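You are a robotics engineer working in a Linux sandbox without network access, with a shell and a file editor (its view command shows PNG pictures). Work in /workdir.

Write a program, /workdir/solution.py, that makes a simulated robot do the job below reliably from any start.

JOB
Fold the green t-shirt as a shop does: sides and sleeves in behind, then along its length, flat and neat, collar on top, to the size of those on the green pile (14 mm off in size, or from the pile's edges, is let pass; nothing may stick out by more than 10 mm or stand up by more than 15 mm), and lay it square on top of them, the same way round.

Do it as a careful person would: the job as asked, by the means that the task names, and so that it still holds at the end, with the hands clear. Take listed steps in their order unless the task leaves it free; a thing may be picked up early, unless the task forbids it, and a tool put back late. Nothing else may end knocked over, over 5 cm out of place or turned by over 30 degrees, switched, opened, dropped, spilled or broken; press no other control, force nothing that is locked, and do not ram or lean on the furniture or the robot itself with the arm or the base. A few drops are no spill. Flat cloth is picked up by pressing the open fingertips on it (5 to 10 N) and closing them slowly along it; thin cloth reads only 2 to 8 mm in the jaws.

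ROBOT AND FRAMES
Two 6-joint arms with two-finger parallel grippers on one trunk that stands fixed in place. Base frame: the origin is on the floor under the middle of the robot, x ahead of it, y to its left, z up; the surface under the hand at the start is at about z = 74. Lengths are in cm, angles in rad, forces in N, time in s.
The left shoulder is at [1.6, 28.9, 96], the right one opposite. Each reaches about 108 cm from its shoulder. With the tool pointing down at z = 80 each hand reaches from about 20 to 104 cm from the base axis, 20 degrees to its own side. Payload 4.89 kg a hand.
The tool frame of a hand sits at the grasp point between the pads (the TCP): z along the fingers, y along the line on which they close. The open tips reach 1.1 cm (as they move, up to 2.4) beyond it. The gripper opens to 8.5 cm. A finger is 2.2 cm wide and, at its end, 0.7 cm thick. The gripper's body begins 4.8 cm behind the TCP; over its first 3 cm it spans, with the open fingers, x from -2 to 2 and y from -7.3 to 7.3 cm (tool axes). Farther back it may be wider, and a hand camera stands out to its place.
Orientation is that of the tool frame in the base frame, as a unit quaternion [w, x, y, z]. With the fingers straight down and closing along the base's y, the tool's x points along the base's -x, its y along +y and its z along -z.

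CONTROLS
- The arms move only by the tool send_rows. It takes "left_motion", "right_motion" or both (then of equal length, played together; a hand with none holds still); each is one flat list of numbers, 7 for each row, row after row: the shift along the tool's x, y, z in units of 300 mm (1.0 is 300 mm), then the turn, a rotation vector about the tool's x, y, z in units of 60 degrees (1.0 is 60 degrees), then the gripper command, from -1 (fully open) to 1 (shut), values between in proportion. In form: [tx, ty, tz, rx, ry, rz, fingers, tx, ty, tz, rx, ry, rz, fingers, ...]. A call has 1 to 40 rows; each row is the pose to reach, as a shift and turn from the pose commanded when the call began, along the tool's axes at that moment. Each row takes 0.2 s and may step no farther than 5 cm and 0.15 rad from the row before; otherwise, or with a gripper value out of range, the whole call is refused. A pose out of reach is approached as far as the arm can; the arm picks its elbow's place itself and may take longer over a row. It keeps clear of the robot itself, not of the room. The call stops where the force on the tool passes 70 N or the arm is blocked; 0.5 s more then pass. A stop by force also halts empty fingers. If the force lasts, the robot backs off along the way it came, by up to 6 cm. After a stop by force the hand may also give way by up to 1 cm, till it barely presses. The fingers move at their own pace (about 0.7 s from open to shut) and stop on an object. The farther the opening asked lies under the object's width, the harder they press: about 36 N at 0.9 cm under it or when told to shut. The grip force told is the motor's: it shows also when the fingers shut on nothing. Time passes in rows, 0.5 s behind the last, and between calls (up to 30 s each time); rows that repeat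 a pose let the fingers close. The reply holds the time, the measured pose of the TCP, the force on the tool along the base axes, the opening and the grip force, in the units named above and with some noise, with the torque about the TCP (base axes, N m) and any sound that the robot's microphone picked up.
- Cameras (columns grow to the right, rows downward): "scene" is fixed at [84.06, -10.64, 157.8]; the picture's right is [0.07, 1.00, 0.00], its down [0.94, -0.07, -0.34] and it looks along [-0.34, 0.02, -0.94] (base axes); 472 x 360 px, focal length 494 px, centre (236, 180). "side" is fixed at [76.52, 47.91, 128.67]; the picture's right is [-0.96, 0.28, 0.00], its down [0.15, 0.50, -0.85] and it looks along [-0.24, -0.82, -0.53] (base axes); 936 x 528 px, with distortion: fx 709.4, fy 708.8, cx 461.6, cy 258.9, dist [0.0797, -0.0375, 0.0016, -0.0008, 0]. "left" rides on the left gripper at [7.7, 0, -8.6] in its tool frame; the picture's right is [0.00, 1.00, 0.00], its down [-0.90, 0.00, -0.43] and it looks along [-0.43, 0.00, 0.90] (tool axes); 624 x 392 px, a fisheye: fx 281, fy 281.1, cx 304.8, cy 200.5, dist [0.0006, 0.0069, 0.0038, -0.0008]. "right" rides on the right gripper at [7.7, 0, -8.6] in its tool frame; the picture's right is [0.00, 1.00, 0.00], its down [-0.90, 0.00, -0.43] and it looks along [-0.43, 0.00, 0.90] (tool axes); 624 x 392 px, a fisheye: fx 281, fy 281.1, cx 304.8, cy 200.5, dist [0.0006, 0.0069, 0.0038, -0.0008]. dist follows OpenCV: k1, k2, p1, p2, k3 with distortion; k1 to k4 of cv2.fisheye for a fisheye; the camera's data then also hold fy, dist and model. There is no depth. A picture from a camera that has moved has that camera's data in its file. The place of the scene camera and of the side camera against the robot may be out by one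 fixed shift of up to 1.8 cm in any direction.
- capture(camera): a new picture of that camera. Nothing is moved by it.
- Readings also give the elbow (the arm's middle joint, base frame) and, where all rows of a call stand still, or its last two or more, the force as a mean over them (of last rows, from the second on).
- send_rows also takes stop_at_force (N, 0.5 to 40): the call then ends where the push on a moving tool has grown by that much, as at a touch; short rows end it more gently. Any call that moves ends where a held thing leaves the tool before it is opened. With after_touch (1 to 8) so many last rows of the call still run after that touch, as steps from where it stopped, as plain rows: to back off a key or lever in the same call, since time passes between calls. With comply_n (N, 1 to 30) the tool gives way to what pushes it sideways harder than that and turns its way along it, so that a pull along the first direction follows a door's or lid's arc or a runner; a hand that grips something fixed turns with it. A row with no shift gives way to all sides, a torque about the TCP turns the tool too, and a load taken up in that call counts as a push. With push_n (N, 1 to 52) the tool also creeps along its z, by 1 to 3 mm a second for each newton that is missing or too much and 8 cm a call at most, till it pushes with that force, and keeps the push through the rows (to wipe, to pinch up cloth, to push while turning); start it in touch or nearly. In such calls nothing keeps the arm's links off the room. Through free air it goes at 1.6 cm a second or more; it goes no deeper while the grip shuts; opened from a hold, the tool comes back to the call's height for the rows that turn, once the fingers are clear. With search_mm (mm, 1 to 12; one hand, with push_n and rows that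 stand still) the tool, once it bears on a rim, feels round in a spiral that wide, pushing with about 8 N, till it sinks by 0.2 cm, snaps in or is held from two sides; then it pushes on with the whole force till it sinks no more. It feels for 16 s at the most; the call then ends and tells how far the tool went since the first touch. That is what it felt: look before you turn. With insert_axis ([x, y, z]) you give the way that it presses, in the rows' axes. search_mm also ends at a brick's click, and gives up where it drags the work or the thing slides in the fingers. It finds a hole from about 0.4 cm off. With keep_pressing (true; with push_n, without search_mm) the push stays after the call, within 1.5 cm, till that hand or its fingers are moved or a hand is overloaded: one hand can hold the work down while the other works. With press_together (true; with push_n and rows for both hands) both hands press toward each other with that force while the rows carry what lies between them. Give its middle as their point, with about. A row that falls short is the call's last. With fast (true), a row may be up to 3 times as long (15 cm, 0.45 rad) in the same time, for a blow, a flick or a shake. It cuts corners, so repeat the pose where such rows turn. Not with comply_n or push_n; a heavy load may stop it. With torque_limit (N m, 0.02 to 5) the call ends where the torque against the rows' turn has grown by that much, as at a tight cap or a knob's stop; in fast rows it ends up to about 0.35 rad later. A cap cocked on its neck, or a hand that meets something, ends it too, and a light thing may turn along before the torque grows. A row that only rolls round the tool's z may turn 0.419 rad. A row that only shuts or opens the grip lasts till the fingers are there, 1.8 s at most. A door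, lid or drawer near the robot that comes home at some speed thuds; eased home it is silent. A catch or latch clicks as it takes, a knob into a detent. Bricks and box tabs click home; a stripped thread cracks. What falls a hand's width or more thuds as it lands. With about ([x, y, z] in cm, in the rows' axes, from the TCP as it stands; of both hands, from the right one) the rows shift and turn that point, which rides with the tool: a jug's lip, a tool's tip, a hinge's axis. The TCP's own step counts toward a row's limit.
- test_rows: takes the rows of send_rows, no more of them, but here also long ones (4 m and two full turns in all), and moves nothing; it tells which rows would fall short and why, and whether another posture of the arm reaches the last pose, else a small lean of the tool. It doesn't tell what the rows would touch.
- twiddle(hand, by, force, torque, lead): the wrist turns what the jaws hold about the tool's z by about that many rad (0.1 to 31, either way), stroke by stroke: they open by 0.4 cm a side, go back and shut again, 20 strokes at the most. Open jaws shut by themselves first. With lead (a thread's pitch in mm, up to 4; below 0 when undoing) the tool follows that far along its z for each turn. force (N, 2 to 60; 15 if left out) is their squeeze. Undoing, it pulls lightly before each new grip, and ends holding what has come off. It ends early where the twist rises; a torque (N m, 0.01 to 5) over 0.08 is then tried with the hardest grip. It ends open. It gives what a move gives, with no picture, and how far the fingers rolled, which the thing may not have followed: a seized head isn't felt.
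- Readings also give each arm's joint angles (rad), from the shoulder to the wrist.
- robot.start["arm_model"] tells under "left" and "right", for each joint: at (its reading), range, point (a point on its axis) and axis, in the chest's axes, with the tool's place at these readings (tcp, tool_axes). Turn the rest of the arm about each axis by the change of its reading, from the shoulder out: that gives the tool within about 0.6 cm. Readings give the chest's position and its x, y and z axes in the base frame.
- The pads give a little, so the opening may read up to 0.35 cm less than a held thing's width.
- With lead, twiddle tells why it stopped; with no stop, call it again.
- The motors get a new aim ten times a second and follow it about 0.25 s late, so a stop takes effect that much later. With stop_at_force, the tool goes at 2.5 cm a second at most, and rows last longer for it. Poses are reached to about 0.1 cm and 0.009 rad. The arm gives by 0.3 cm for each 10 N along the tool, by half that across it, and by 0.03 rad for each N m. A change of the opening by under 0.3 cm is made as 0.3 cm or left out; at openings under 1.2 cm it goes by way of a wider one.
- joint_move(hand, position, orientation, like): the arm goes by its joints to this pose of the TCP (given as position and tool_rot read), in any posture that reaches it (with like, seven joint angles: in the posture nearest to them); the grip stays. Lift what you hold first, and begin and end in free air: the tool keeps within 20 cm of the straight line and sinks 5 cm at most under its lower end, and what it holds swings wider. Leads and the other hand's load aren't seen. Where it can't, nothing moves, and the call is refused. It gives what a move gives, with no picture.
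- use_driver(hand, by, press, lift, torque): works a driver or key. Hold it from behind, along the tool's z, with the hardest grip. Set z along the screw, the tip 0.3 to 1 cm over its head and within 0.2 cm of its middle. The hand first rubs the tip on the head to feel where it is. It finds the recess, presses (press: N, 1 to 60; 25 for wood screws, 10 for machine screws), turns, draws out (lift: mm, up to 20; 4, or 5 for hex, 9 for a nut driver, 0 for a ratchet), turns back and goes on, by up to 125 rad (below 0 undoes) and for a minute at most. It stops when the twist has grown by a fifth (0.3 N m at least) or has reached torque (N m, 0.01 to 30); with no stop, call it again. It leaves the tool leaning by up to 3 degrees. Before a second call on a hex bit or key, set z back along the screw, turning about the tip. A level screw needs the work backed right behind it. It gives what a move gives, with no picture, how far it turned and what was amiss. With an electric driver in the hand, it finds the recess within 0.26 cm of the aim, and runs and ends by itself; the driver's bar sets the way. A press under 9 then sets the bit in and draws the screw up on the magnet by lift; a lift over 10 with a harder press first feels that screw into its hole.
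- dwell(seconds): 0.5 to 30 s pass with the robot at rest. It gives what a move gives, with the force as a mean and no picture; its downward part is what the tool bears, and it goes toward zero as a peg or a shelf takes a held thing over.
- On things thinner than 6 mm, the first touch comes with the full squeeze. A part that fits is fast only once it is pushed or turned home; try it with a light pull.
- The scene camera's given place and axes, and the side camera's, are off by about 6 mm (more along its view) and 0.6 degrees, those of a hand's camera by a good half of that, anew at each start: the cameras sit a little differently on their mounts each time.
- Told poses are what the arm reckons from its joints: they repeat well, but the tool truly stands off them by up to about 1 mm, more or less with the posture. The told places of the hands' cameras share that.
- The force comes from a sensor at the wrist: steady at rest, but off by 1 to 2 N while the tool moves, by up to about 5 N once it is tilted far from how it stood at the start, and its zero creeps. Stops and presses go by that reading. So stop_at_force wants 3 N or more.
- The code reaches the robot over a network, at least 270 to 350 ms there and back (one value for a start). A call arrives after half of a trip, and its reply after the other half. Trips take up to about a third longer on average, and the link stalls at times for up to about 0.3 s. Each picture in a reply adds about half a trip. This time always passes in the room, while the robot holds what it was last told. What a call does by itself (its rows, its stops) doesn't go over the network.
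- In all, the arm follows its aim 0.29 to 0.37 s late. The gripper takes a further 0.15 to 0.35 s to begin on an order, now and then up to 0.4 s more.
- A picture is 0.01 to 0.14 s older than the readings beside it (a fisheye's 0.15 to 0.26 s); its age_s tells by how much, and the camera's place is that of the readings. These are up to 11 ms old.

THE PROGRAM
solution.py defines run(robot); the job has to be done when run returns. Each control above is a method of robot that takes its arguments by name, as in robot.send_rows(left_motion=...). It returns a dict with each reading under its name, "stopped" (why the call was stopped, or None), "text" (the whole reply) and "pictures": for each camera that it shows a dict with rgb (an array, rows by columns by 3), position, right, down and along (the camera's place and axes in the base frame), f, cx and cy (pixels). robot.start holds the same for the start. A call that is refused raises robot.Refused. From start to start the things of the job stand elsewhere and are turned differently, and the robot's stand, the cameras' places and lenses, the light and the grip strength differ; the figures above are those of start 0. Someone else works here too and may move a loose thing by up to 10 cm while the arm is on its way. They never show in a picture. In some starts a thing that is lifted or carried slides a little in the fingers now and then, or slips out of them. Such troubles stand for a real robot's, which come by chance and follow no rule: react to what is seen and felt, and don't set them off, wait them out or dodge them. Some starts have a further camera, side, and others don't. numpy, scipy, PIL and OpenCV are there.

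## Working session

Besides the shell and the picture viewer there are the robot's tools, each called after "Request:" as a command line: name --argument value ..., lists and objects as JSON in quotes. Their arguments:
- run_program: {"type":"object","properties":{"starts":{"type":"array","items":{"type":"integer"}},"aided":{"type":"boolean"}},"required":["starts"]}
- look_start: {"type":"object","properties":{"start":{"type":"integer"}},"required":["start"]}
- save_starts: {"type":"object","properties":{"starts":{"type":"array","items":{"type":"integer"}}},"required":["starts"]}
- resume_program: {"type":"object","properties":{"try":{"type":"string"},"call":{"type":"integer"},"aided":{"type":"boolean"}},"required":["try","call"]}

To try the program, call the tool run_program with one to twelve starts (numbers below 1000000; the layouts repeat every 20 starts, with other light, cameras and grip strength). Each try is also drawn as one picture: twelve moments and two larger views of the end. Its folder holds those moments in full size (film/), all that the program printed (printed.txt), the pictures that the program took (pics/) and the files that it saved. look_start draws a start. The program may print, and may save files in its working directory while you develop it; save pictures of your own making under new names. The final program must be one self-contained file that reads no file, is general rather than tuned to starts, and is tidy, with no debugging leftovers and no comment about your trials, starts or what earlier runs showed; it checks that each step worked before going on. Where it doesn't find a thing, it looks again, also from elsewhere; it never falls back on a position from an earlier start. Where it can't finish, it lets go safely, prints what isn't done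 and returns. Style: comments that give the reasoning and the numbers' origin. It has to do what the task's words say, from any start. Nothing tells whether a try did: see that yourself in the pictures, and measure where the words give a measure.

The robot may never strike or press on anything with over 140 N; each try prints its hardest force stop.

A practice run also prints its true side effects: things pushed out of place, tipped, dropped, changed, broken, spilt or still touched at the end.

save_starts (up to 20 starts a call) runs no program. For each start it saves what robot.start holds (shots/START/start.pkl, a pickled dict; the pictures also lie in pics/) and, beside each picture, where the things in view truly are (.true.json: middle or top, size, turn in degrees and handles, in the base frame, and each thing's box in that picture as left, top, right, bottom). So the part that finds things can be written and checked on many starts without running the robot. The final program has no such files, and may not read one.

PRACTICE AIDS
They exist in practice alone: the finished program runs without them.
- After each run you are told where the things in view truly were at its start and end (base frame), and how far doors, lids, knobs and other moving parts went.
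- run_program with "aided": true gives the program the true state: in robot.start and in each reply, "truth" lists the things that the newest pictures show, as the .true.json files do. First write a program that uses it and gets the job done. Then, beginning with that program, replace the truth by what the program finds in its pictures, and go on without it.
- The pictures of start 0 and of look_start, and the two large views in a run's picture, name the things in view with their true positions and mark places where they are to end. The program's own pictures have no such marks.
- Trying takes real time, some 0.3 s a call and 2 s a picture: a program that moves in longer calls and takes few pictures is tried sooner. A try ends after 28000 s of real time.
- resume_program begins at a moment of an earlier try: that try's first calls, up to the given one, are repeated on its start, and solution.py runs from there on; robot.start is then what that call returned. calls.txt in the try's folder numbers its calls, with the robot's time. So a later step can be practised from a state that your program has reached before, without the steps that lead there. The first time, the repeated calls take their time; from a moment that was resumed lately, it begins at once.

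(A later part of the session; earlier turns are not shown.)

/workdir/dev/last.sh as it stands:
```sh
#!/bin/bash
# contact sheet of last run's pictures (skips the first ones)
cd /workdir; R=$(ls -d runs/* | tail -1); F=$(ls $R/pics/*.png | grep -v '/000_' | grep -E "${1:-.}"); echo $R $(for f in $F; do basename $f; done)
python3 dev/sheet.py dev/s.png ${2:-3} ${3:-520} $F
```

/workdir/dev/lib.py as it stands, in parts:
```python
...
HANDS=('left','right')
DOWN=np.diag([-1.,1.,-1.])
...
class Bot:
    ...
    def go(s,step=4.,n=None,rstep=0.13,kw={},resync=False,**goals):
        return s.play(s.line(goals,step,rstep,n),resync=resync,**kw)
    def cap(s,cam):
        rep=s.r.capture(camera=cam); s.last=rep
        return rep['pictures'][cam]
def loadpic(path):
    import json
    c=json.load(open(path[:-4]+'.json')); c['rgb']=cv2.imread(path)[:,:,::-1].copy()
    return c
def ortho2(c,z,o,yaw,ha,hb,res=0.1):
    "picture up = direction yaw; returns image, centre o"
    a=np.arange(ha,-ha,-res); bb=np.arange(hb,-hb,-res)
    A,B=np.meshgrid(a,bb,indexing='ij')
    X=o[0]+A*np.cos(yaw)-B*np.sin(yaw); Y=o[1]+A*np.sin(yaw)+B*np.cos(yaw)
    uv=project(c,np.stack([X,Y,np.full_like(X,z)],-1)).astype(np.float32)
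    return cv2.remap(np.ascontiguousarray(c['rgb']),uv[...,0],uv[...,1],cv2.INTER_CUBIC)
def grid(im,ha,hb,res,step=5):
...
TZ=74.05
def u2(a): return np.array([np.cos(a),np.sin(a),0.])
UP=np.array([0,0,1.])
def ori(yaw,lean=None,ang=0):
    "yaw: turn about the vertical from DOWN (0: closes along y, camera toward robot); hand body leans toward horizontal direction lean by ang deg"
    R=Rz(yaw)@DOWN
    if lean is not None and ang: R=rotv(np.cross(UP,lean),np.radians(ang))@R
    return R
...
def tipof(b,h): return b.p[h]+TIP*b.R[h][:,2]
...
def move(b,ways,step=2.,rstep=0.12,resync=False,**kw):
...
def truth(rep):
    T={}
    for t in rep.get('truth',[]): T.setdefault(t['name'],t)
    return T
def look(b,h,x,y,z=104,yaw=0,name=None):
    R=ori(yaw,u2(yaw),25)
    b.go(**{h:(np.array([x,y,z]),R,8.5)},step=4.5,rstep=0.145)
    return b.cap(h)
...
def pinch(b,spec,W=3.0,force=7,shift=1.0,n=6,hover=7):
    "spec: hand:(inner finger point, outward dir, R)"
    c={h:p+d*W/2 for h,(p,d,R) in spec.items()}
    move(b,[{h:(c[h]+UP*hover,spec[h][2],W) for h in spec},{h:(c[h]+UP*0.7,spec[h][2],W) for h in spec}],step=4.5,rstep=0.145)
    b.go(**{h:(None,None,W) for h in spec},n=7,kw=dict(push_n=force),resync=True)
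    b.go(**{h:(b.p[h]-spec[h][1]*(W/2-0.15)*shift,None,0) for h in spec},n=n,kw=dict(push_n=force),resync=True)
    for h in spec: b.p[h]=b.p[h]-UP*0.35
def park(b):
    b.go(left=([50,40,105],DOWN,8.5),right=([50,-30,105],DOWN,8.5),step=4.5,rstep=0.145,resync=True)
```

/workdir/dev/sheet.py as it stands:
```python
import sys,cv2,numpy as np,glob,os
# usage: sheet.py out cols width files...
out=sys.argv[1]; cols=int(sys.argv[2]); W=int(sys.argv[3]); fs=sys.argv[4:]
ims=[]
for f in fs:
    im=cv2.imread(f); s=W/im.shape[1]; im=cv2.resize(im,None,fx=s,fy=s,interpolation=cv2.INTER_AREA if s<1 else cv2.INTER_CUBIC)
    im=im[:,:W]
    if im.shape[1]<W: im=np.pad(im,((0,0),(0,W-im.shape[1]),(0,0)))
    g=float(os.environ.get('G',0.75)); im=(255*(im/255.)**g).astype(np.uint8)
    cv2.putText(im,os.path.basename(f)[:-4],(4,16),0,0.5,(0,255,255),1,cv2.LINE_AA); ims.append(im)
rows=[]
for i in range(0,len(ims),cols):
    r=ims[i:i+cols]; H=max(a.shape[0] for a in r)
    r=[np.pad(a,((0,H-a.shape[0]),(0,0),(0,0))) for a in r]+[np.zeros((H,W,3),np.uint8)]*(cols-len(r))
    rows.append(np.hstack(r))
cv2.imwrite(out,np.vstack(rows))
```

View /workdir/dev/s.png

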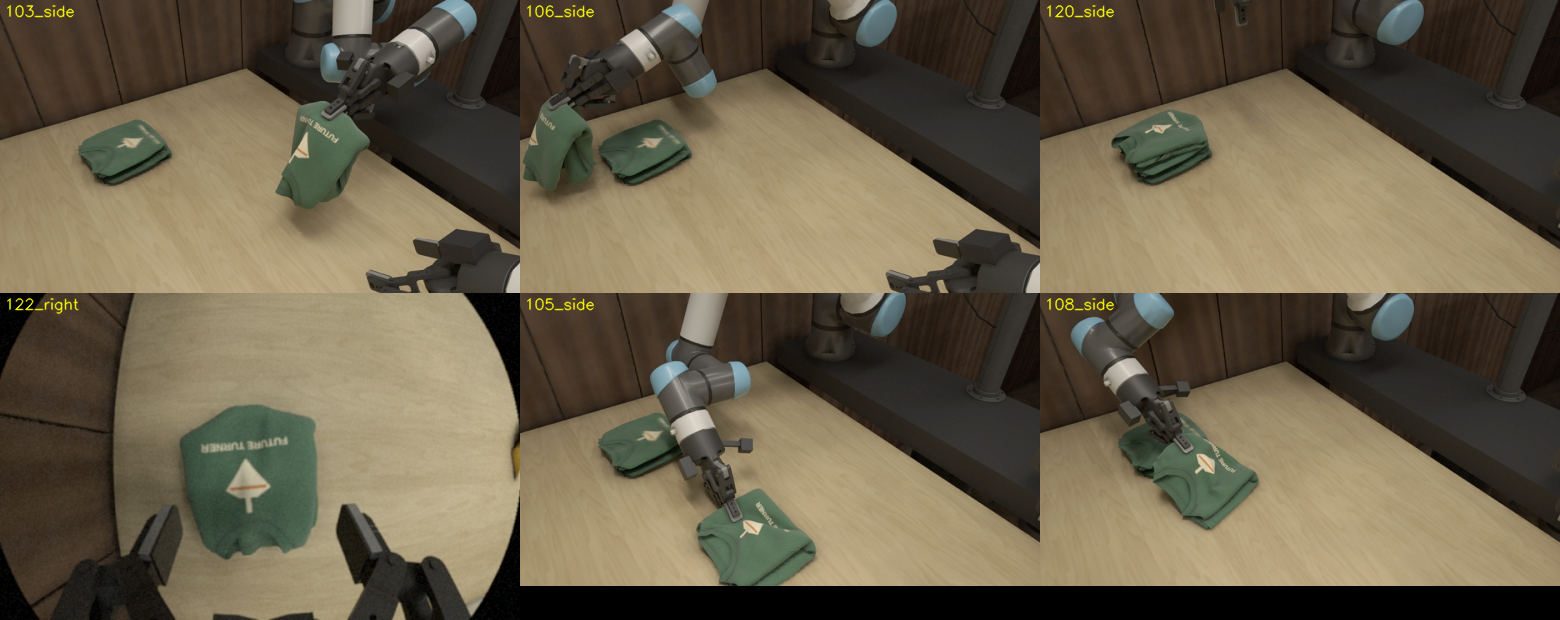

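```bash
cd /workdir; cat > dev/kin.py <<'E'
import numpy as np
from scipy.spatial.transform import Rotation as Rot
class Arm:
    def __init__(s,m,chest=(0,0,96.)):
        k=[0,1,3,4,5,6]
        s.at=np.array(m['at'])[k]; s.rng=np.array(m['range'])[k]
        s.pt=np.array(m['point'])[k]+chest; s.ax=np.array(m['axis'])[k]; s.ax/=np.linalg.norm(s.ax,axis=1)[:,None]
        s.tcp=np.array(m['tcp'])+chest; U,_,V=np.linalg.svd(np.array(m['tool_axes']).T); s.R=U@V
    def fk(s,q):
        R=np.eye(3); t=np.zeros(3); P=[];A=[]
        for i in range(6):
            P.append(R@s.pt[i]+t); A.append(R@s.ax[i])
            Ri=Rot.from_rotvec(s.ax[i]*(q[i]-s.at[i])).as_matrix()
            t=R@(s.pt[i]-Ri@s.pt[i])+t; R=R@Ri
        return R@s.tcp+t,R@s.R,np.array(P),np.array(A)
    def ik(s,p,R,q=None,n=60):
        q=s.at.copy() if q is None else q.copy()
        for _ in range(n):
            p0,R0,P,A=s.fk(q)
            e=np.r_[p-p0,20*Rot.from_matrix(R@R0.T).as_rotvec()]
            if np.linalg.norm(e)<0.02: break
            J=np.vstack([np.cross(A,p0-P).T,20*A.T])
            dq=J.T@np.linalg.solve(J@J.T+0.5*np.eye(6),e); dq*=min(1,0.25/np.abs(dq).max())
            q=np.clip(q+dq,s.rng[:,0],s.rng[:,1])
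        return q,np.linalg.norm(e)
E
python3 - <<'E'
import sys,pickle,json,glob; sys.path.insert(0,'dev')
from lib import *; from kin import *
s=pickle.load(open('shots/10/start.pkl','rb'))
A=Arm(s['arm_model']['right'])
p,R,P,Ax=A.fk(A.at); print(p,s['right_position']); print(np.round(P,1))
R=ori(0.3,u2(0.3-np.pi/2),55)
q,e=A.ik(np.array([67.1,-22.3,83]),R); print(q,e); print(np.round(A.fk(q)[2],1))
R=ori(0,u2(-np.pi/2),50)
q,e=A.ik(np.array([61.5,-4.9,76.3]),R); print(q,e); print(np.round(A.fk(q)[2],1))
c=loadpic('runs/010_start10/pics/122_right.png'); print(c['position'])
im=ortho2(c,74.05,[65,-35],0,50,50,0.14); cv2.imwrite('dev/s.png',grid(im,50,50,0.14,10)[:,:,::-1])
for i in range(20):
    T={}
    for f in glob.glob(f'shots/{i}/pics/*.true.json'):
        d=json.load(open(f))
        for t in (d if isinstance(d,list) else d.get('things',[])):
            if t['name'].startswith('folded') and t['centre'][2]<76.5: continue
            T.setdefault(t['name'],t)
    f=T['folded green t-shirt']; c=np.array(f['centre']); a=np.radians(f['yaw']+90); d=u2(a); n=u2(a+np.pi/2)
    D=lambda p:round(float(np.hypot(p[0]-6,p[1]-42)))
    print(i,c[:2],round(np.degrees(a)),'left dist: near-left',D(c-8*d+6*n),'mid-left',D(c+6.5*n),'far-left',D(c+8*d+6*n),'far x',round((c+9*d)[0]),'right edge y',round(min((c-8.2*n+k*9*d)[1] for k in(-1,1))),[ (k,v['centre'][:2]) for k,v in T.items() if 'green' not in k])
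E
```

```text
[ 52.63 -19.28  99.72] [52.62, -19.3, 99.72]
[[  6.  -42.   96. ]
 [  3.4 -28.4  96. ]
 [  9.5 -40.6 138.3]
 [ 45.2 -33.6 123.9]
 [ 42.8 -21.2 123.9]
 [ 52.6 -19.3 113.9]]
[-0.19015643  0.71110395  1.5759616   1.6950971   0.76307159 -0.74920038] 2.500986831037053e-05
[[  6.  -42.   96. ]
 [  8.6 -28.4  96. ]
 [ 33.4 -46.6 128.2]
 [ 62.4 -52.1 102.5]
 [ 64.8 -39.7 102.5]
 [ 70.5 -33.4  91.1]]
[0.09167526 0.78406339 1.90883349 2.8015481  0.70309323 0.14217807] 0.005477966015660101
[[  6.  -42.   96. ]
 [  4.7 -28.3  96. ]
 [ 35.8 -38.6 126.1]
 [ 52.8 -37.   90.8]
 [ 51.6 -24.3  90.8]
 [ 61.5 -15.8  85.4]]
[64.76, -34.09, 107.01]
0 [ 72.5 -46.5] -24 left dist: near-left 101 mid-left 108 far-left 115 far x 81 right edge y -58 [('duster', [71.2, 28.1])]
1 [ 70.4 -34.8] 13 left dist: near-left 91 mid-left 94 far-left 99 far x 79 right edge y -45 [('duster', [61.2, 38.0])]
2 [ 48.6 -36.2] 29 left dist: near-left 83 mid-left 83 far-left 83 far x 56 right edge y -48 [('duster', [61.2, 38.0])]
3 [ 45.8 -27.3] 17 left dist: near-left 73 mid-left 74 far-left 76 far x 54 right edge y -38 [('duster', [61.2, 38.0])]
4 [ 57.  -31.3] -25 left dist: near-left 79 mid-left 86 far-left 94 far x 65 right edge y -43 [('duster', [61.2, 38.0])]
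5 [ 69.6 -34.6] 21 left dist: near-left 91 mid-left 93 far-left 97 far x 78 right edge y -45 [('duster', [61.2, 38.1])]
6 [ 50.6 -34.6] 32 left dist: near-left 83 mid-left 82 far-left 83 far x 58 right edge y -46 [('duster', [61.2, 38.0])]
7 [ 64.3 -40.4] 27 left dist: near-left 94 mid-left 95 far-left 97 far x 72 right edge y -52 [('duster', [61.2, 38.0])]
8 [ 70.  -33.9] 32 left dist: near-left 92 mid-left 93 far-left 95 far x 78 right edge y -46 [('duster', [61.2, 38.0])]
9 [ 60.8 -38.2] 32 left dist: near-left 91 mid-left 91 far-left 92 far x 68 right edge y -50 [('duster', [61.2, 38.0])]
10 [ 67.9 -34.1] 5 left dist: near-left 89 mid-left 93 far-left 98 far x 77 right edge y -43 [('duster', [61.2, 38.0])]
11 [ 58.6 -36.1] 10 left dist: near-left 86 mid-left 88 far-left 92 far x 67 right edge y -46 [('duster', [61.2, 38.0])]
12 [ 55.4 -39.1] -22 left dist: near-left 85 mid-left 91 far-left 98 far x 64 right edge y -50 [('duster', [61.2, 38.0])]
13 [ 53.1 -33.1] 4 left dist: near-left 80 mid-left 83 far-left 88 far x 62 right edge y -42 [('duster', [66.2, 33.1])]
14 [ 71.2 -33.3] -21 left dist: near-left 90 mid-left 97 far-left 104 far x 80 right edge y -44 [('duster', [61.2, 38.0])]
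15 [ 49.7 -36.9] 25 left dist: near-left 84 mid-left 84 far-left 85 far x 58 right edge y -48 [('duster', [61.2, 38.0])]
16 [ 46.9 -41.6] 18 left dist: near-left 86 mid-left 87 far-left 89 far x 55 right edge y -52 [('duster', [61.2, 28.1])]
17 [ 54.5 -29.8] 30 left dist: near-left 80 mid-left 80 far-left 82 far x 62 right edge y -41 [('duster', [66.2, 33.0])]
18 [ 59.4 -32.7] -4 left dist: near-left 82 mid-left 87 far-left 93 far x 68 right edge y -42 [('duster', [61.2, 38.0])]
19 [ 45.5 -32.8] -1 left dist: near-left 76 mid-left 79 far-left 84 far x 54 right edge y -41 [('duster', [61.2, 33.1])]
```

View /workdir/dev/s.png

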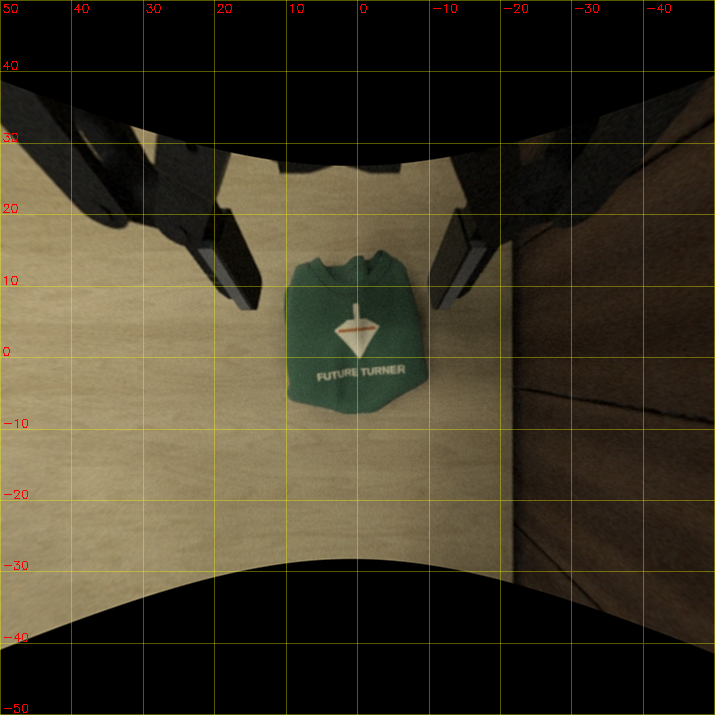

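```bash
cd /workdir
cat runs/007_start10/solution.py; cat runs/007_start10/printed.txt; cat runs/003_start10/solution.py; cat runs/004_start10/solution.py
```

```text
import sys,os
sys.path.insert(0,'/workdir/dev')
from lib import *
SG={'left':1,'right':-1}
def run(robot):
    b=Bot(robot)
    park(b)
    yc=3.7; ex=u2(0)
    R={h:ori(-SG[h]*np.pi/2) for h in HANDS}
    xm=67.3;E=52.7
    pinch(b,{h:(np.array([xm,yc+SG[h]*6,TZ+0.8]),ex,R[h]) for h in HANDS},W=2.8,shift=0.0)
    b.cap('left');b.cap('right')
    ways=[]
    for a in np.linspace(0,1,9)[1:]:
        d=xm-E-0.6
        ways.append({h:(np.array([E+0.6+d*np.cos(a*np.pi),yc+SG[h]*6,TZ+0.4+1.3*a+0.8*d*np.sin(a*np.pi)]),ori(-SG[h]*np.pi/2,-ex,45*max(0,(a-0.3)/0.7)),0) for h in HANDS})
    move(b,ways[:4],step=2); b.cap('side')
    move(b,ways[4:],step=2); b.cap('side')
    w=ways[-1]
    move(b,[{h:(t+UP*0.4,Q,2.0) for h,(t,Q,g) in w.items()},{'n':2,**{h:(t+UP*0.4,Q,2.0) for h,(t,Q,g) in w.items()}},{h:(t-ex*3+UP*3,Q,2.0) for h,(t,Q,g) in w.items()},{h:(t-ex*3+UP*12,R[h],2.0) for h,(t,Q,g) in w.items()}],resync=True)
    park(b);b.cap('side')
    look(b,'right',47,3,92)
[99.1|1.8] l p[49.97, 39.98, 104.96] cmd[ 50.  40. 105.] F[0.7, 0.0, 0.4] w8.49 gf0.1 r p[50.08, -29.88, 104.8] cmd[ 50. -30. 105.] F[-0.4, 0.6, 0.6] w8.52 gf0.0 
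[102.7|2.7] l p[68.81, 9.76, 77.94] cmd[68.7   9.7  77.93] F[0.2, 0.2, 0.7] w2.85 gf0.0 r p[68.72, -2.32, 77.96] cmd[68.7  -2.3  77.93] F[-1.3, 0.0, 0.0] w2.79 gf0.0 
[105.0|7.2] l p[68.82, 9.77, 76.72] cmd[68.7   9.7  77.93] F[-0.3, -1.0, 6.5] w2.85 gf0.8 r p[68.71, -2.34, 76.82] cmd[68.7  -2.3  77.93] F[0.1, -0.2, 4.7] w2.85 gf0.1 
[114.1|40.8] l p[68.82, 9.73, 76.76] cmd[68.82  9.77 76.72] F[-1.3, 0.2, 8.1] w0.39 gf9.0 r p[68.7, -2.25, 76.85] cmd[68.71 -2.34 76.82] F[-1.0, -0.2, 6.7] w0.36 gf29.2 
[118.5|12.8] l p[52.73, 9.87, 88.63] cmd[52.77  9.7  88.62] F[0.4, -0.2, -0.9] w0.36 gf9.0 r p[52.73, -2.34, 88.64] cmd[52.77 -2.3  88.62] F[0.6, 0.1, 0.4] w0.36 gf29.2 
[122.3|12.1] l p[37.56, 9.87, 77.45] cmd[37.62  9.7  77.43] F[0.9, -1.0, -0.5] w0.36 gf8.5 r p[37.56, -2.4, 77.48] cmd[37.62 -2.3  77.43] F[1.4, 0.5, 1.6] w0.36 gf29.0 
[126.3|9.8] l p[36.3, 9.86, 90.11] cmd[36.3   9.7  90.13] F[0.8, -0.5, -0.2] w1.95 gf0.1 r p[36.29, -2.32, 90.15] cmd[36.3  -2.3  90.13] F[0.4, -0.2, -0.4] w2.04 gf0.0 
[129.4|1.5] l p[49.99, 40.02, 105.13] cmd[ 50.  40. 105.] F[0.1, -0.7, -0.5] w8.49 gf0.1 r p[50.13, -29.94, 105.09] cmd[ 50. -30. 105.] F[-0.4, 0.2, -0.4] w8.52 gf0.1 
[133.3|1.6] r p[47.06, 2.94, 91.86] cmd[47.  3. 92.] F[-1.6, 0.3, 0.1] w8.52 gf0.0 
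import sys,os
sys.path.insert(0,'/workdir/dev')
from lib import *
SG={'left':1,'right':-1}
def run(robot):
    b=Bot(robot)
    o,yaw=shirt_frame(truth(robot.start)['green t-shirt']); P=F(o,yaw)
    W=3.0; tg=12.5; sg=30.0
    R={h:ori(yaw-SG[h]*np.pi/2) for h in HANDS}
    move(b,[{h:(P(sg,SG[h]*tg,8),R[h],W) for h in HANDS},{h:(P(sg,SG[h]*tg,0.6),R[h],W) for h in HANDS}],step=4.5,rstep=0.145)
    b.go(left=(None,None,W),right=(None,None,W),n=7,kw=dict(push_n=7),resync=True)
    b.cap('right')
    b.go(left=(None,None,0),right=(None,None,0),n=4,kw=dict(push_n=7),resync=True)
    b.cap('right');b.cap('left')
    move(b,[{h:(P(sg-2,SG[h]*tg,4),R[h],0) for h in HANDS},{h:(P(sg-12,SG[h]*tg,24),R[h],0) for h in HANDS},{h:(P(sg-14,SG[h]*tg,34),R[h],0) for h in HANDS}],step=2)
    b.cap('scene');b.cap('side');b.cap('right')
    Q=F([38,3],0)
    R0={h:ori(-SG[h]*np.pi/2) for h in HANDS}
    R1={h:ori(-SG[h]*np.pi/2,u2(np.pi),45) for h in HANDS}
    move(b,[{h:(Q(38,SG[h]*tg,33),R0[h],0) for h in HANDS},{'n':4,**{h:(Q(38,SG[h]*tg,33),R0[h],0) for h in HANDS}}],step=2)
    b.cap('scene');b.cap('side')
    move(b,[{h:(Q(20,SG[h]*tg,16),R0[h],0) for h in HANDS}],step=2)
    b.cap('scene');b.cap('side')
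    move(b,[{h:(Q(6,SG[h]*tg,3),R1[h],0) for h in HANDS},{h:(Q(3,SG[h]*tg,1.5),R1[h],0) for h in HANDS}],step=2)
    b.cap('scene');b.cap('side')
    move(b,[{h:(Q(3,SG[h]*tg,1.8),R1[h],2) for h in HANDS},{h:(Q(-1,SG[h]*tg,5),R1[h],2) for h in HANDS},{h:(Q(-1,SG[h]*tg,15),R0[h],2) for h in HANDS}],step=2)
    b.go(left=([50,40,105],DOWN,8.5),right=([50,-10,105],DOWN,8.5),step=4.5,rstep=0.145)
    look(b,'right',55,3,104)
import sys,os
sys.path.insert(0,'/workdir/dev')
from lib import *
def side(b,P,yaw,sg,far,near,hem,sl,E=8.0):
    out=u2(yaw+np.pi/2)*sg
    R=ori(yaw+np.pi)
    pts={far:hem,near:sl}
    pinch(b,{h:(P(s,sg*t),out,R) for h,(s,t) in pts.items()})
    b.cap(far);b.cap(near)
    ways=[]
    for a in np.linspace(0,1,9)[1:]:
        w={}
        for h,(s,t) in pts.items():
            d=t-E-0.35
            w[h]=(P(s,sg*(E+0.35+d*np.cos(a*np.pi)),1.3*a+0.8*d*np.sin(a*np.pi)+0.5*np.sin(a*np.pi)),ori(yaw+np.pi,-out,45*max(0,(a-0.3)/0.7)),0)
        ways.append(w)
    move(b,ways[:4],step=2); b.cap('side')
    move(b,ways[4:],step=2); b.cap('side');b.cap(far)
    w=ways[-1]
    move(b,[{h:(t+UP*0.4,R,2.0) for h,(t,R,g) in w.items()},{'n':2,**{h:(t+UP*0.4,R,2.0) for h,(t,R,g) in w.items()}},{h:(t-out*3+UP*3,R,2.0) for h,(t,R,g) in w.items()},{h:(t-out*3+UP*12,ori(yaw+np.pi),2.0) for h,(t,R,g) in w.items()}],resync=True)
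def run(robot):
    b=Bot(robot)
    P=F([69.3,3.1],np.pi)
    b.go(right=([45,-18,95],DOWN,3),left=([66,8,95],DOWN,3),step=4.5,rstep=0.145)
    side(b,P,np.pi,1,'left','right',(2,10.8),(24,17.0))
    park(b);b.cap('side')
    look(b,'right',55,3,104)
    b.go(right=([66,-2,95],DOWN,3),left=([45,22,95],DOWN,3),step=4.5,rstep=0.145)
    side(b,P,np.pi,-1,'right','left',(2,10.8),(23,16.5))
    park(b);b.cap('side')
    look(b,'right',55,3,104)
```

```bash
cd /workdir; tail -4 runs/007_start10/calls.txt; cat > solution.py <<'E'
import sys,os
sys.path.insert(0,'/workdir/dev')
from lib import *
SG={'left':1,'right':-1}
def run(robot):
    b=Bot(robot)
    yc=4.0; ex=u2(0); T=5.8
    R={h:ori(-SG[h]*np.pi/2) for h in HANDS}
    b.go(left=([55,20,95],R['left'],3.6),right=([55,-10,95],R['right'],3.6),step=4.5,rstep=0.145)
    pinch(b,{h:(np.array([54.2-2.6,yc+SG[h]*T,TZ+1.0]),ex,R[h]) for h in HANDS},W=3.6,shift=0.6,force=6)
    b.cap('left')
    def w(x,z,lean,g=0,**k): return {**{h:(np.array([x,yc+SG[h]*T,TZ+z]),ori(-SG[h]*np.pi/2,-ex,lean),g) for h in HANDS},**k}
    move(b,[w(51,5,0),w(46,13,0),w(43,19,0),w(70,19,20)],step=2); b.cap('side')
    move(b,[w(70,16.5,20),w(66,13,35)],step=1.5); b.cap('side')
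    move(b,[w(58,6,45),w(54,1.6,48)],step=1.5); b.cap('side')
    move(b,[w(54,2.0,48,2.2),w(54,2.0,48,2.2,n=2),w(51,4,48,2.2),w(50,14,0,2.2)],resync=True)
    park(b);b.cap('side')
    look(b,'right',66,3,96)
    print(truth(b.last)['green t-shirt'])
E
```

```text
67 129.4 s send_rows
68 129.7 s capture
69 133.3 s send_rows
70 133.6 s capture
```

Request:
resume_program --try "runs/007_start10" --call 70 --aided true

```text
start 10: the program ran to its end; ended at 170 s after 16 calls; force stops 0; side effects: none; picture: runs/014_start10/film.png
truly, at the start (base frame, cm): green t-shirt middle [58.3, -1.8, 74.2], its own corners (two of the hem, then the upper outer ends) [[39.4, 10.8, 74.2], [40.7, -16.1, 74.4], [68.0, -22.3, 74.3], [66.0, 19.5, 74.3]], the middle of its top edge [74.3, -1.0, 74.2], 100% lying open; duster middle [61.2, 38.0, 75.8], its own corners [[58.7, 49.2, 74.5], [60.5, 39.5, 74.1], [70.2, 29.5, 74.8], [55.1, 40.9, 74.3]], 25% lying open; folded green t-shirt middle [67.9, -34.1, 77.0], turned -85.0 degrees; folded green t-shirt middle [67.7, -33.6, 75.0], turned -88.0 degrees
truly, at the end (base frame, cm): green t-shirt middle [61.4, 3.8, 75.3], its own corners (two of the hem, then the upper outer ends) [[65.7, 15.2, 74.4], [63.4, -7.3, 74.2], [67.6, 0.3, 74.1], [63.5, 7.3, 74.6]], the middle of its top edge [71.0, 4.0, 74.2], 40% lying open; duster middle [61.2, 38.0, 75.8], its own corners [[58.7, 49.2, 74.5], [60.5, 39.5, 74.1], [70.2, 29.5, 74.8], [55.1, 40.9, 74.3]], 25% lying open; folded green t-shirt middle [67.9, -34.1, 77.0], turned -85.0 degrees; folded green t-shirt middle [67.7, -33.6, 75.0], turned -88.0 degrees
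[137.1|1.7] l p[54.97, 19.91, 95.02] cmd[55. 20. 95.] F[0.5, 0.2, 0.4] w3.63 gf0.1 r p[55.0, -10.08, 95.01] cmd[ 55. -10.  95.] F[-0.2, 0.4, -0.3] w3.63 gf0.0 
[139.3|2.8] l p[53.45, 9.75, 78.2] cmd[53.4   9.8  78.13] F[0.6, 0.5, 0.3] w3.63 gf0.1 r p[53.38, -1.85, 78.19] cmd[53.4  -1.8  78.13] F[-0.4, -0.2, 1.2] w3.63 gf0.0 
[141.6|9.7] l p[53.43, 9.8, 77.19] cmd[53.4   9.8  78.13] F[0.7, 0.2, 2.3] w3.63 gf0.6 r p[53.34, -1.9, 77.49] cmd[53.4  -1.8  78.13] F[0.2, 0.4, 1.5] w3.63 gf0.1 
[143.8|9.9] l p[52.59, 9.78, 77.18] cmd[52.44  9.8  77.19] F[2.2, 0.1, 4.6] w0.39 gf28.4 r p[52.44, -1.84, 77.37] cmd[52.35 -1.9  77.49] F[1.2, 0.4, 3.7] w0.48 gf6.5 
[151.3|49.6] l p[69.08, 9.76, 95.41] cmd[69.19  9.8  95.29] F[0.0, -0.1, -0.7] w0.36 gf28.9 r p[68.99, -1.74, 95.55] cmd[69.19 -1.8  95.29] F[0.2, 0.4, 0.4] w0.36 gf4.2 
[154.0|16.6] l p[64.49, 9.74, 89.18] cmd[64.63  9.8  89.  ] F[0.5, -0.3, -0.5] w0.36 gf29.2 r p[64.49, -1.8, 89.28] cmd[64.63 -1.8  89.  ] F[1.4, 0.7, 1.0] w0.36 gf4.2 
[158.2|28.7] l p[52.12, 9.81, 77.44] cmd[52.23  9.8  77.24] F[0.9, -0.9, -1.2] w0.36 gf28.4 r p[52.09, -1.76, 77.47] cmd[52.23 -1.8  77.24] F[1.3, 0.4, 1.6] w0.36 gf2.9 
[162.2|11.4] l p[49.93, 9.78, 90.6] cmd[50.    9.8  90.43] F[0.6, 0.2, -0.3] w2.25 gf0.0 r p[49.83, -1.8, 90.67] cmd[50.   -1.8  90.43] F[-0.2, 0.4, 0.4] w2.16 gf0.1 
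[165.4|1.9] l p[49.95, 39.97, 105.04] cmd[ 50.  40. 105.] F[0.5, 0.2, -0.3] w8.52 gf0.1 r p[50.09, -29.99, 105.0] cmd[ 50. -30. 105.] F[0.1, 0.8, -0.3] w8.52 gf0.1 
[169.5|1.6] r p[66.03, 2.89, 95.75] cmd[66.  3. 96.] F[-1.1, -0.1, -0.2] w8.52 gf0.2 
{'name': 'green t-shirt', 'centre': [61.4, 3.8, 75.3], 'corners': [[53.5, -3.6, 75.9], [68.5, -8.1, 74.5], [69.5, 12.6, 75.7], [54.1, 13.1, 75.6]], 'top_z': 77.8, 'own_corners': [[65.7, 15.2, 74.4], [63.4, -7.3, 74.2], [67.6, 0.3, 74.1], [63.5, 7.3, 74.6]], 'lies_open': 0.4, 'neck': [71.0, 4.0, 74.2]}
```

```bash
cd /workdir; dev/last.sh . 3 520
```

```text
runs/014_start10 093_right.png 099_left.png 102_side.png 104_side.png 106_side.png 110_side.png 112_right.png
```

View /workdir/dev/s.png

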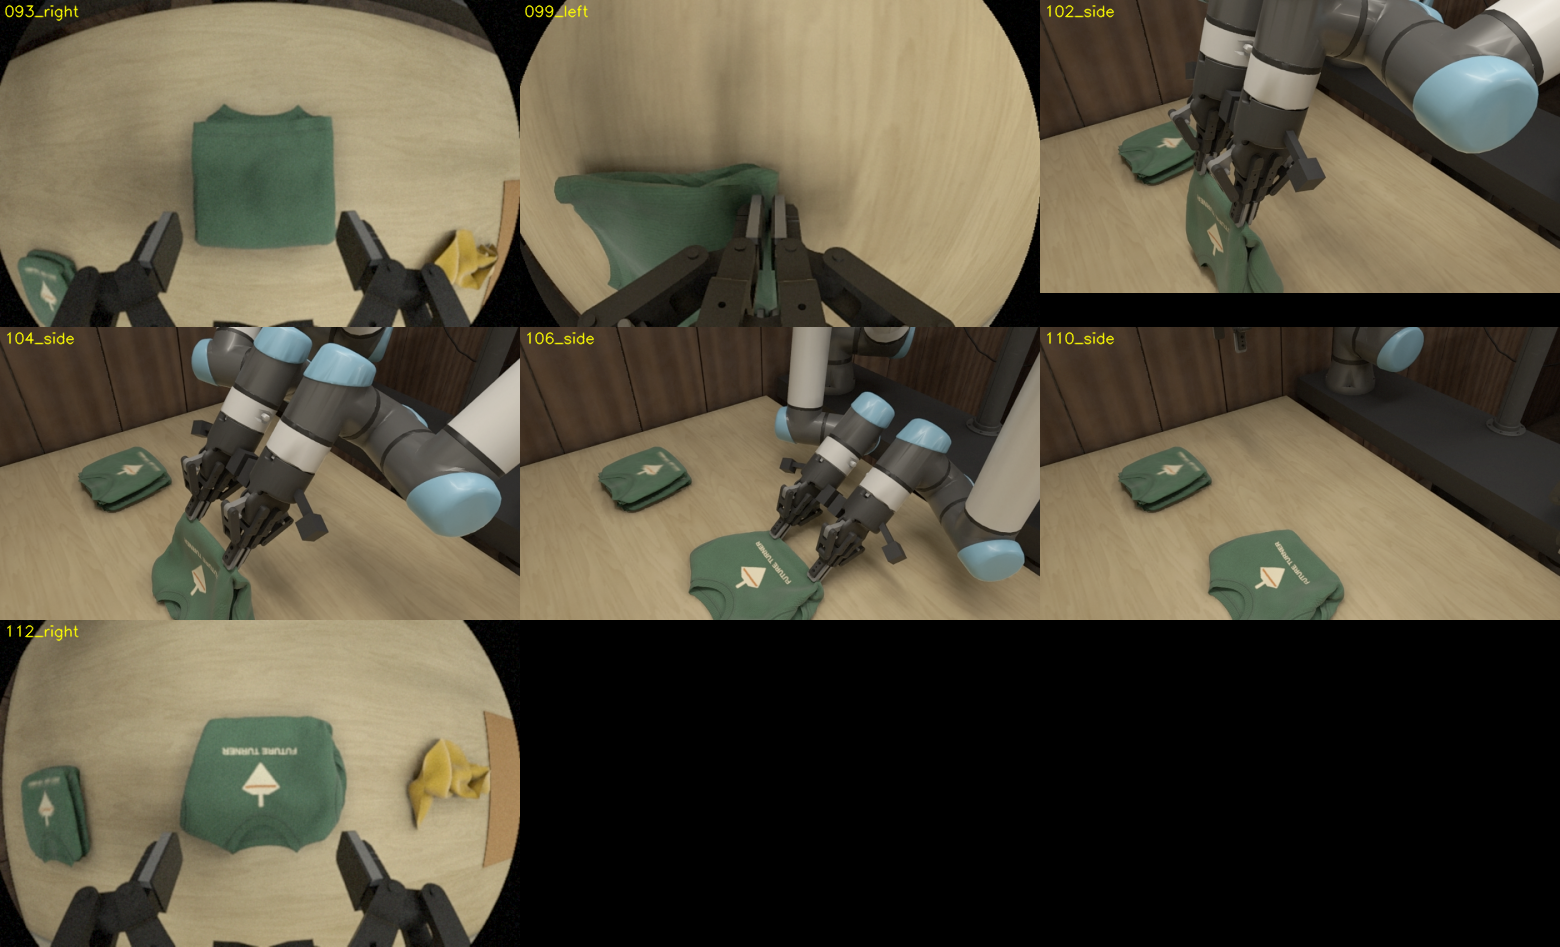

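```bash
cd /workdir
cat > solution.py <<'E'
import sys,os
sys.path.insert(0,'/workdir/dev')
from lib import *
SG={'left':1,'right':-1}
def run(robot):
    b=Bot(robot)
    yc=4.0; ex=u2(0); T=5.8
    R={h:ori(-SG[h]*np.pi/2) for h in HANDS}
    b.go(left=([45,12,85],DOWN,0),right=([55,-20,95],R['right'],3.6),step=4.5,rstep=0.145)
    for xs in ([38.5,40.5,42.5,44.5],[46.5,48.5,50.5,52.5]):
        ways=[]
        for x in xs:
            ways+=[{'left':(np.array([x,12.0,TZ+2.5]),DOWN,0)},{'n':2,'left':(np.array([x,12.0,TZ-0.1]),DOWN,0)},{'n':3,'left':(np.array([x,12.0,TZ-0.1]),DOWN,0)},{'n':2,'left':(np.array([x,12.0,TZ+2.5]),DOWN,0)}]
        move(b,ways,step=4)
    b.go(left=([55,20,95],R['left'],3.6),step=4.5,rstep=0.145)
    b.cap('side')
    b.go(right=([55,-10,95],R['right'],3.6),step=4.5,rstep=0.145)
    pinch(b,{h:(np.array([54.2-2.6,yc+SG[h]*T,TZ+1.0]),ex,R[h]) for h in HANDS},W=3.6,shift=0.6,force=6)
    def w(x,z,lean,g=0,**k): return {**{h:(np.array([x,yc+SG[h]*T,TZ+z]),ori(-SG[h]*np.pi/2,-ex,lean),g) for h in HANDS},**k}
    move(b,[w(51,5,0),w(46,13,0)],step=2); b.cap('side');b.cap('left');b.cap('right')
    move(b,[w(43,19,0),w(43,22,0)],step=2); b.cap('side');b.cap('left');b.cap('right')
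    print(truth(b.last)['green t-shirt'])
    robot.dwell(seconds=3);b.cap('scene');b.cap('side')
    print(truth(b.last)['green t-shirt'])
E
```

```text
(no output)
```

Request:
resume_program --try "runs/007_start10" --call 70 --aided true

```text
start 10: the program ran to its end; ended at 179 s after 20 calls; force stops 0; side effects: fair tee is still touched; picture: runs/015_start10/film.png
truly, at the start (base frame, cm): green t-shirt middle [58.3, -1.8, 74.2], its own corners (two of the hem, then the upper outer ends) [[39.4, 10.8, 74.2], [40.7, -16.1, 74.4], [68.0, -22.3, 74.3], [66.0, 19.5, 74.3]], the middle of its top edge [74.3, -1.0, 74.2], 100% lying open; duster middle [61.2, 38.0, 75.8], its own corners [[58.7, 49.2, 74.5], [60.5, 39.5, 74.1], [70.2, 29.5, 74.8], [55.1, 40.9, 74.3]], 25% lying open; folded green t-shirt middle [67.9, -34.1, 77.0], turned -85.0 degrees; folded green t-shirt middle [67.7, -33.6, 75.0], turned -88.0 degrees
truly, at the end (base frame, cm): green t-shirt middle [42.7, 4.1, 88.5], its own corners (two of the hem, then the upper outer ends) [[41.9, 14.5, 82.4], [41.8, -1.9, 82.0], [42.7, 4.6, 84.5], [40.6, 6.1, 86.7]], the middle of its top edge [43.8, 2.9, 78.8], 12% lying open; duster middle [61.2, 38.0, 75.8], its own corners [[58.7, 49.2, 74.5], [60.5, 39.5, 74.1], [70.2, 29.5, 74.8], [55.1, 40.9, 74.3]], 25% lying open
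[138.1|2.1] l p[44.99, 11.98, 84.99] cmd[45. 12. 85.] F[0.2, 0.5, 0.1] w0.0 gf23.0 r p[54.92, -19.99, 94.88] cmd[ 55. -20.  95.] F[-0.3, -0.1, 0.0] w3.63 gf0.0 
[145.8|18.9] l p[44.56, 11.99, 78.89] cmd[44.5  12.   78.93] F[0.5, 0.1, -0.4] w0.0 gf24.0 
[153.2|20.6] l p[52.58, 11.94, 78.95] cmd[52.5  12.   78.93] F[0.6, 0.4, 0.1] w0.0 gf24.0 
[156.3|1.5] l p[55.01, 19.97, 95.0] cmd[55. 20. 95.] F[0.7, 0.3, -0.4] w3.6 gf0.1 
[159.2|1.2] r p[55.01, -10.08, 94.99] cmd[ 55. -10.  95.] F[-0.5, 0.1, -0.3] w3.63 gf0.0 
[161.3|2.4] l p[53.4, 9.77, 78.23] cmd[53.4   9.8  78.13] F[0.4, -0.2, 0.7] w3.6 gf0.0 r p[53.39, -1.87, 78.18] cmd[53.4  -1.8  78.13] F[-0.9, 0.1, 1.4] w3.63 gf0.0 
[163.7|10.5] l p[53.45, 9.74, 77.14] cmd[53.4   9.8  78.13] F[0.4, 0.0, 3.4] w3.63 gf0.6 r p[53.43, -1.85, 77.39] cmd[53.4  -1.8  78.13] F[-0.4, -0.1, 2.3] w3.63 gf0.1 
[166.9|14.7] l p[52.58, 9.78, 77.19] cmd[52.46  9.74 77.14] F[2.6, -0.3, 5.2] w0.39 gf28.7 r p[52.41, -1.87, 77.37] cmd[52.44 -1.85 77.39] F[0.8, 0.4, 4.2] w0.39 gf28.9 
[169.4|24.1] l p[45.91, 9.7, 89.55] cmd[46.    9.8  89.43] F[1.2, -0.3, -0.1] w0.33 gf28.7 r p[45.97, -1.82, 89.63] cmd[46.   -1.8  89.43] F[0.0, 0.0, 0.2] w0.39 gf28.5 
[173.0|21.7] l p[42.99, 9.74, 98.52] cmd[43.    9.8  98.43] F[0.5, -0.2, -0.2] w0.27 gf28.6 r p[42.96, -1.75, 98.58] cmd[43.   -1.8  98.43] F[0.0, 0.2, 0.0] w0.39 gf28.2 
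{'name': 'green t-shirt', 'centre': [42.6, 4.0, 88.6], 'corners': [[43.9, -5.2, 83.1], [46.5, 11.0, 84.3], [39.1, 14.0, 83.5], [38.2, -3.3, 83.3]], 'top_z': 96.9, 'own_corners': [[41.9, 14.3, 82.4], [41.7, -1.9, 82.0], [42.8, 4.7, 84.5], [40.5, 5.5, 87.8]], 'lies_open': 0.12, 'neck': [43.9, 2.9, 78.8]}
{'name': 'green t-shirt', 'centre': [42.6, 4.1, 88.5], 'corners': [[43.9, -5.2, 83.1], [46.2, 11.5, 81.1], [39.0, 14.0, 83.5], [38.2, -3.4, 83.3]], 'top_z': 96.9, 'own_corners': [[41.8, 14.5, 82.4], [41.7, -1.9, 82.0], [42.6, 4.6, 84.5], [40.5, 6.1, 86.7]], 'lies_open': 0.13, 'neck': [43.7, 2.9, 78.8]}
```

```bash
cd /workdir; dev/last.sh 'side|left|scene|1.._right' 3 520
```

```text
runs/015_start10 100_side.png 107_side.png 108_left.png 109_right.png 111_side.png 112_left.png 113_right.png 116_scene.png 117_side.png
```

View /workdir/dev/s.png

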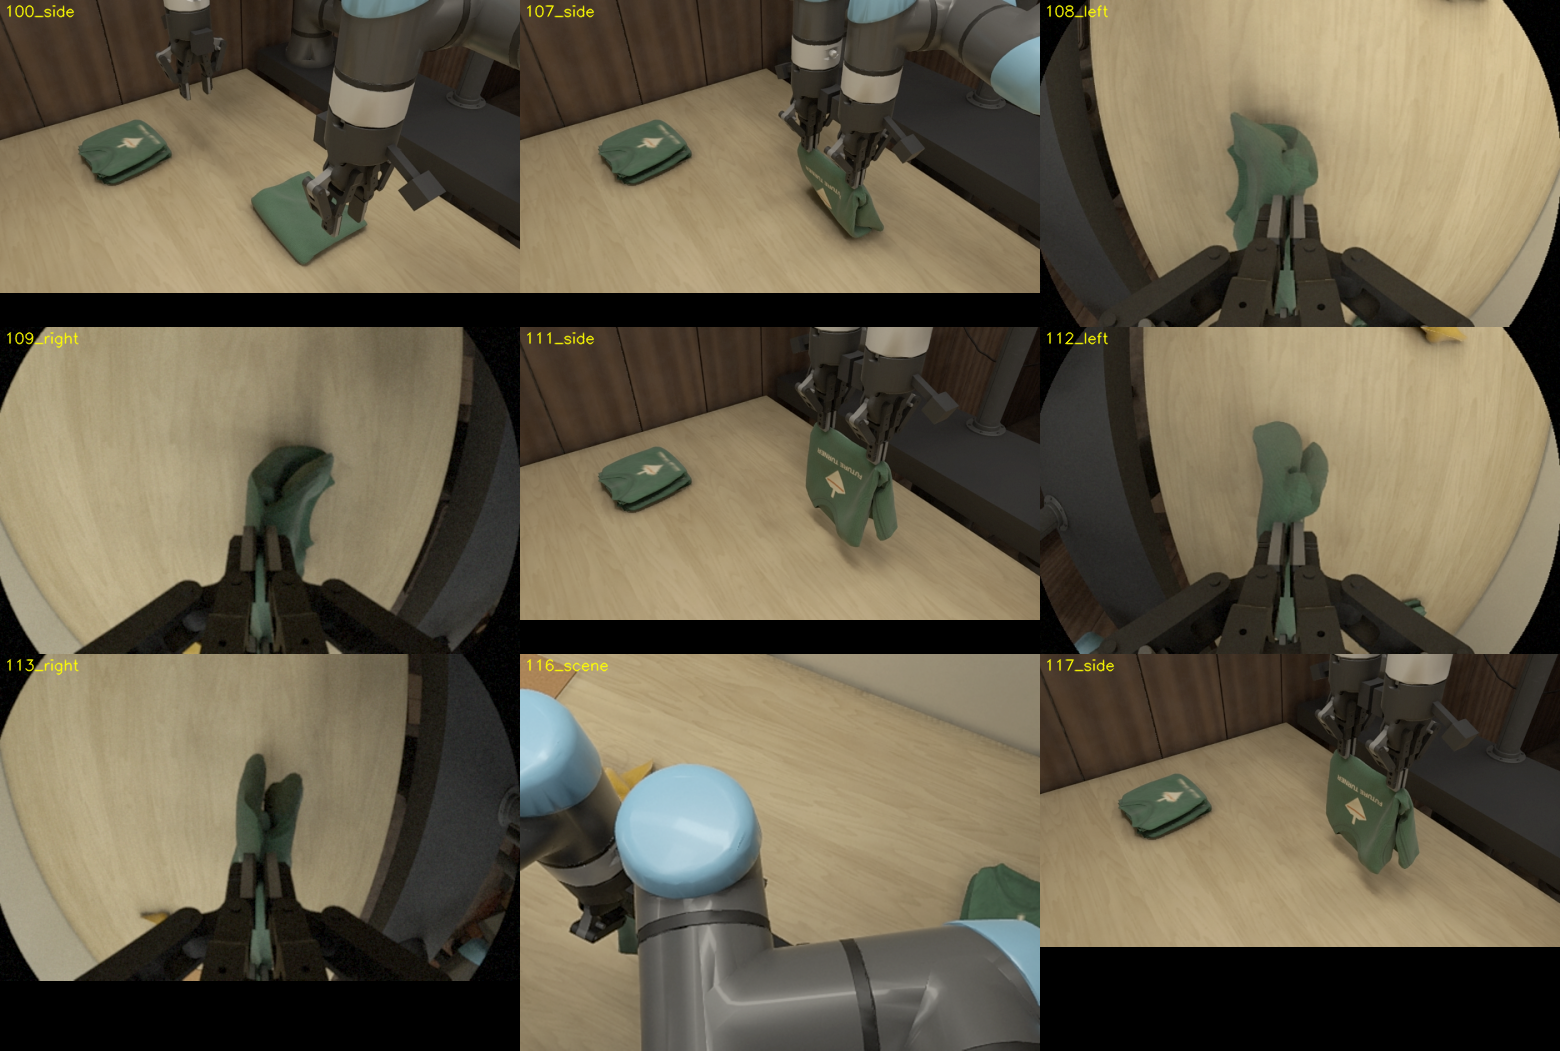

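```bash
cd /workdir
cat > solution.py <<'E'
import sys,os
sys.path.insert(0,'/workdir/dev')
from lib import *
SG={'left':1,'right':-1}
def run(robot):
    b=Bot(robot)
    out=u2(-np.pi/2); E=np.array([61.8,-5.2,TZ]); W=4.0
    R=ori(0)
    b.go(right=(np.array([60,-8,92.]),R,W),left=(np.array([50,5,100.]),ori(0,u2(0),25),8.5),step=4.5,rstep=0.145) if 0 else None
    pinch(b,{'right':(E-out*2.9+UP*1.2,out,R)},W=W,force=6,shift=0.3)
    b.cap('side');b.cap('right')
    p=tipof(b,'right')
    C=np.array([67.9,-34.1,78.]); a=np.radians(5); d=u2(a); o=u2(a-np.pi/2)
    move(b,[{'right':(p+out*2+UP*4+d*1.5,R,0)},{'right':(C-o*17+UP*6+d*0.5,ori(0.25),0)}])
    b.cap('side');b.cap('right')
    move(b,[{'right':(C-o*8+UP*6.5+d*0.5,ori(a),0)}])
    b.cap('side');b.cap('right')
    move(b,[{'right':(C+o*3+UP*6+d*0.3,ori(a,-o,10),0)}])
    b.cap('side');b.cap('right')
    R1=ori(a,-o,20)
    move(b,[{'right':(C+o*5.8+UP*3,R1,0)},{'right':(C+o*6.2+UP*1.0,R1,0)}],step=1)
    b.cap('side');b.cap('right')
    move(b,[{'n':4,'right':(C+o*7.2+UP*1.6,R1,4)},{'n':2,'right':(C+o*7.2+UP*1.6,R1,4)},{'right':(C+o*7.5+UP*6,R1,4)},{'right':(C+o*2+UP*14,R1,4)}])
    park(b);b.cap('side')
    look(b,'right',68,-34,96)
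    print(truth(b.last)['green t-shirt'])
E
```

```text
(no output)
```

Request:
resume_program --try "runs/012_start10" --call 74 --aided true

```text
start 10: the program ran to its end; ended at 169 s after 22 calls; force stops 0; side effects: none; picture: runs/016_start10/film.png
truly, at the start (base frame, cm): green t-shirt middle [58.3, -1.8, 74.2], its own corners (two of the hem, then the upper outer ends) [[39.4, 10.8, 74.2], [40.7, -16.1, 74.4], [68.0, -22.3, 74.3], [66.0, 19.5, 74.3]], the middle of its top edge [74.3, -1.0, 74.2], 100% lying open; duster middle [61.2, 38.0, 75.8], its own corners [[58.7, 49.2, 74.5], [60.5, 39.5, 74.1], [70.2, 29.5, 74.8], [55.1, 40.9, 74.3]], 25% lying open; folded green t-shirt middle [67.9, -34.1, 77.0], turned -85.0 degrees; folded green t-shirt middle [67.7, -33.6, 75.0], turned -88.0 degrees
truly, at the end (base frame, cm): green t-shirt middle [66.8, -34.0, 79.2], its own corners (two of the hem, then the upper outer ends) [[74.3, -27.7, 79.0], [73.7, -37.9, 79.5], [67.3, -33.3, 79.4], [68.1, -31.4, 78.5]], the middle of its top edge [75.1, -34.2, 78.7], 29% lying open; folded green t-shirt middle [67.9, -34.5, 77.0], turned -84.0 degrees; folded green t-shirt middle [67.7, -33.6, 75.0], turned -88.0 degrees; duster middle [61.2, 38.0, 75.8], its own corners [[58.7, 49.2, 74.5], [60.5, 39.5, 74.1], [70.2, 29.5, 74.8], [55.1, 40.9, 74.3]], 25% lying open
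[135.5|5.1] r p[61.82, -4.31, 78.24] cmd[61.8  -4.3  78.33] F[-0.5, -0.3, 0.0] w3.99 gf0.0 
[137.9|7.8] r p[61.8, -4.29, 77.07] cmd[61.8  -4.3  78.33] F[-0.2, 0.2, 2.7] w3.99 gf0.4 
[146.0|34.7] r p[61.81, -3.76, 77.19] cmd[61.8  -3.74 77.07] F[-0.5, -0.1, 5.8] w0.69 gf8.3 
[149.9|10.3] r p[66.81, -17.06, 86.52] cmd[ 66.92 -17.12  86.38] F[-0.6, 0.7, 0.5] w0.6 gf6.5 
[152.8|7.8] r p[67.64, -26.06, 87.02] cmd[ 67.7  -26.09  86.88] F[-0.3, 0.5, 0.2] w0.6 gf6.8 
[156.0|10.7] r p[68.25, -36.6, 86.59] cmd[ 68.42 -36.65  86.34] F[0.3, 1.0, -0.2] w0.6 gf6.2 
[159.3|12.9] r p[68.18, -39.43, 81.56] cmd[ 68.37 -39.47  81.24] F[0.5, 0.5, 2.5] w0.6 gf5.8 
[163.9|14.8] r p[67.86, -35.14, 94.48] cmd[ 68.   -35.28  94.24] F[0.6, 0.5, -0.4] w3.99 gf0.0 
[166.0|1.0] l p[49.99, 39.97, 104.96] cmd[ 50.  40. 105.] F[0.3, 0.0, 0.0] w8.52 gf0.0 r p[49.88, -29.76, 105.26] cmd[ 50. -30. 105.] F[0.2, 0.6, -0.1] w8.52 gf0.1 
[168.4|1.1] r p[67.85, -34.03, 95.86] cmd[ 68. -34.  96.] F[-1.0, 0.2, 0.3] w8.52 gf0.1 
{'name': 'green t-shirt', 'centre': [66.8, -34.0, 79.2], 'corners': [[60.5, -42.7, 80.1], [75.2, -40.8, 81.3], [74.3, -25.2, 77.8], [59.7, -25.6, 78.5]], 'top_z': 82.0, 'own_corners': [[74.3, -27.7, 79.0], [73.7, -37.9, 79.5], [67.3, -33.3, 79.4], [68.1, -31.4, 78.5]], 'lies_open': 0.29, 'neck': [75.1, -34.2, 78.7]}
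```

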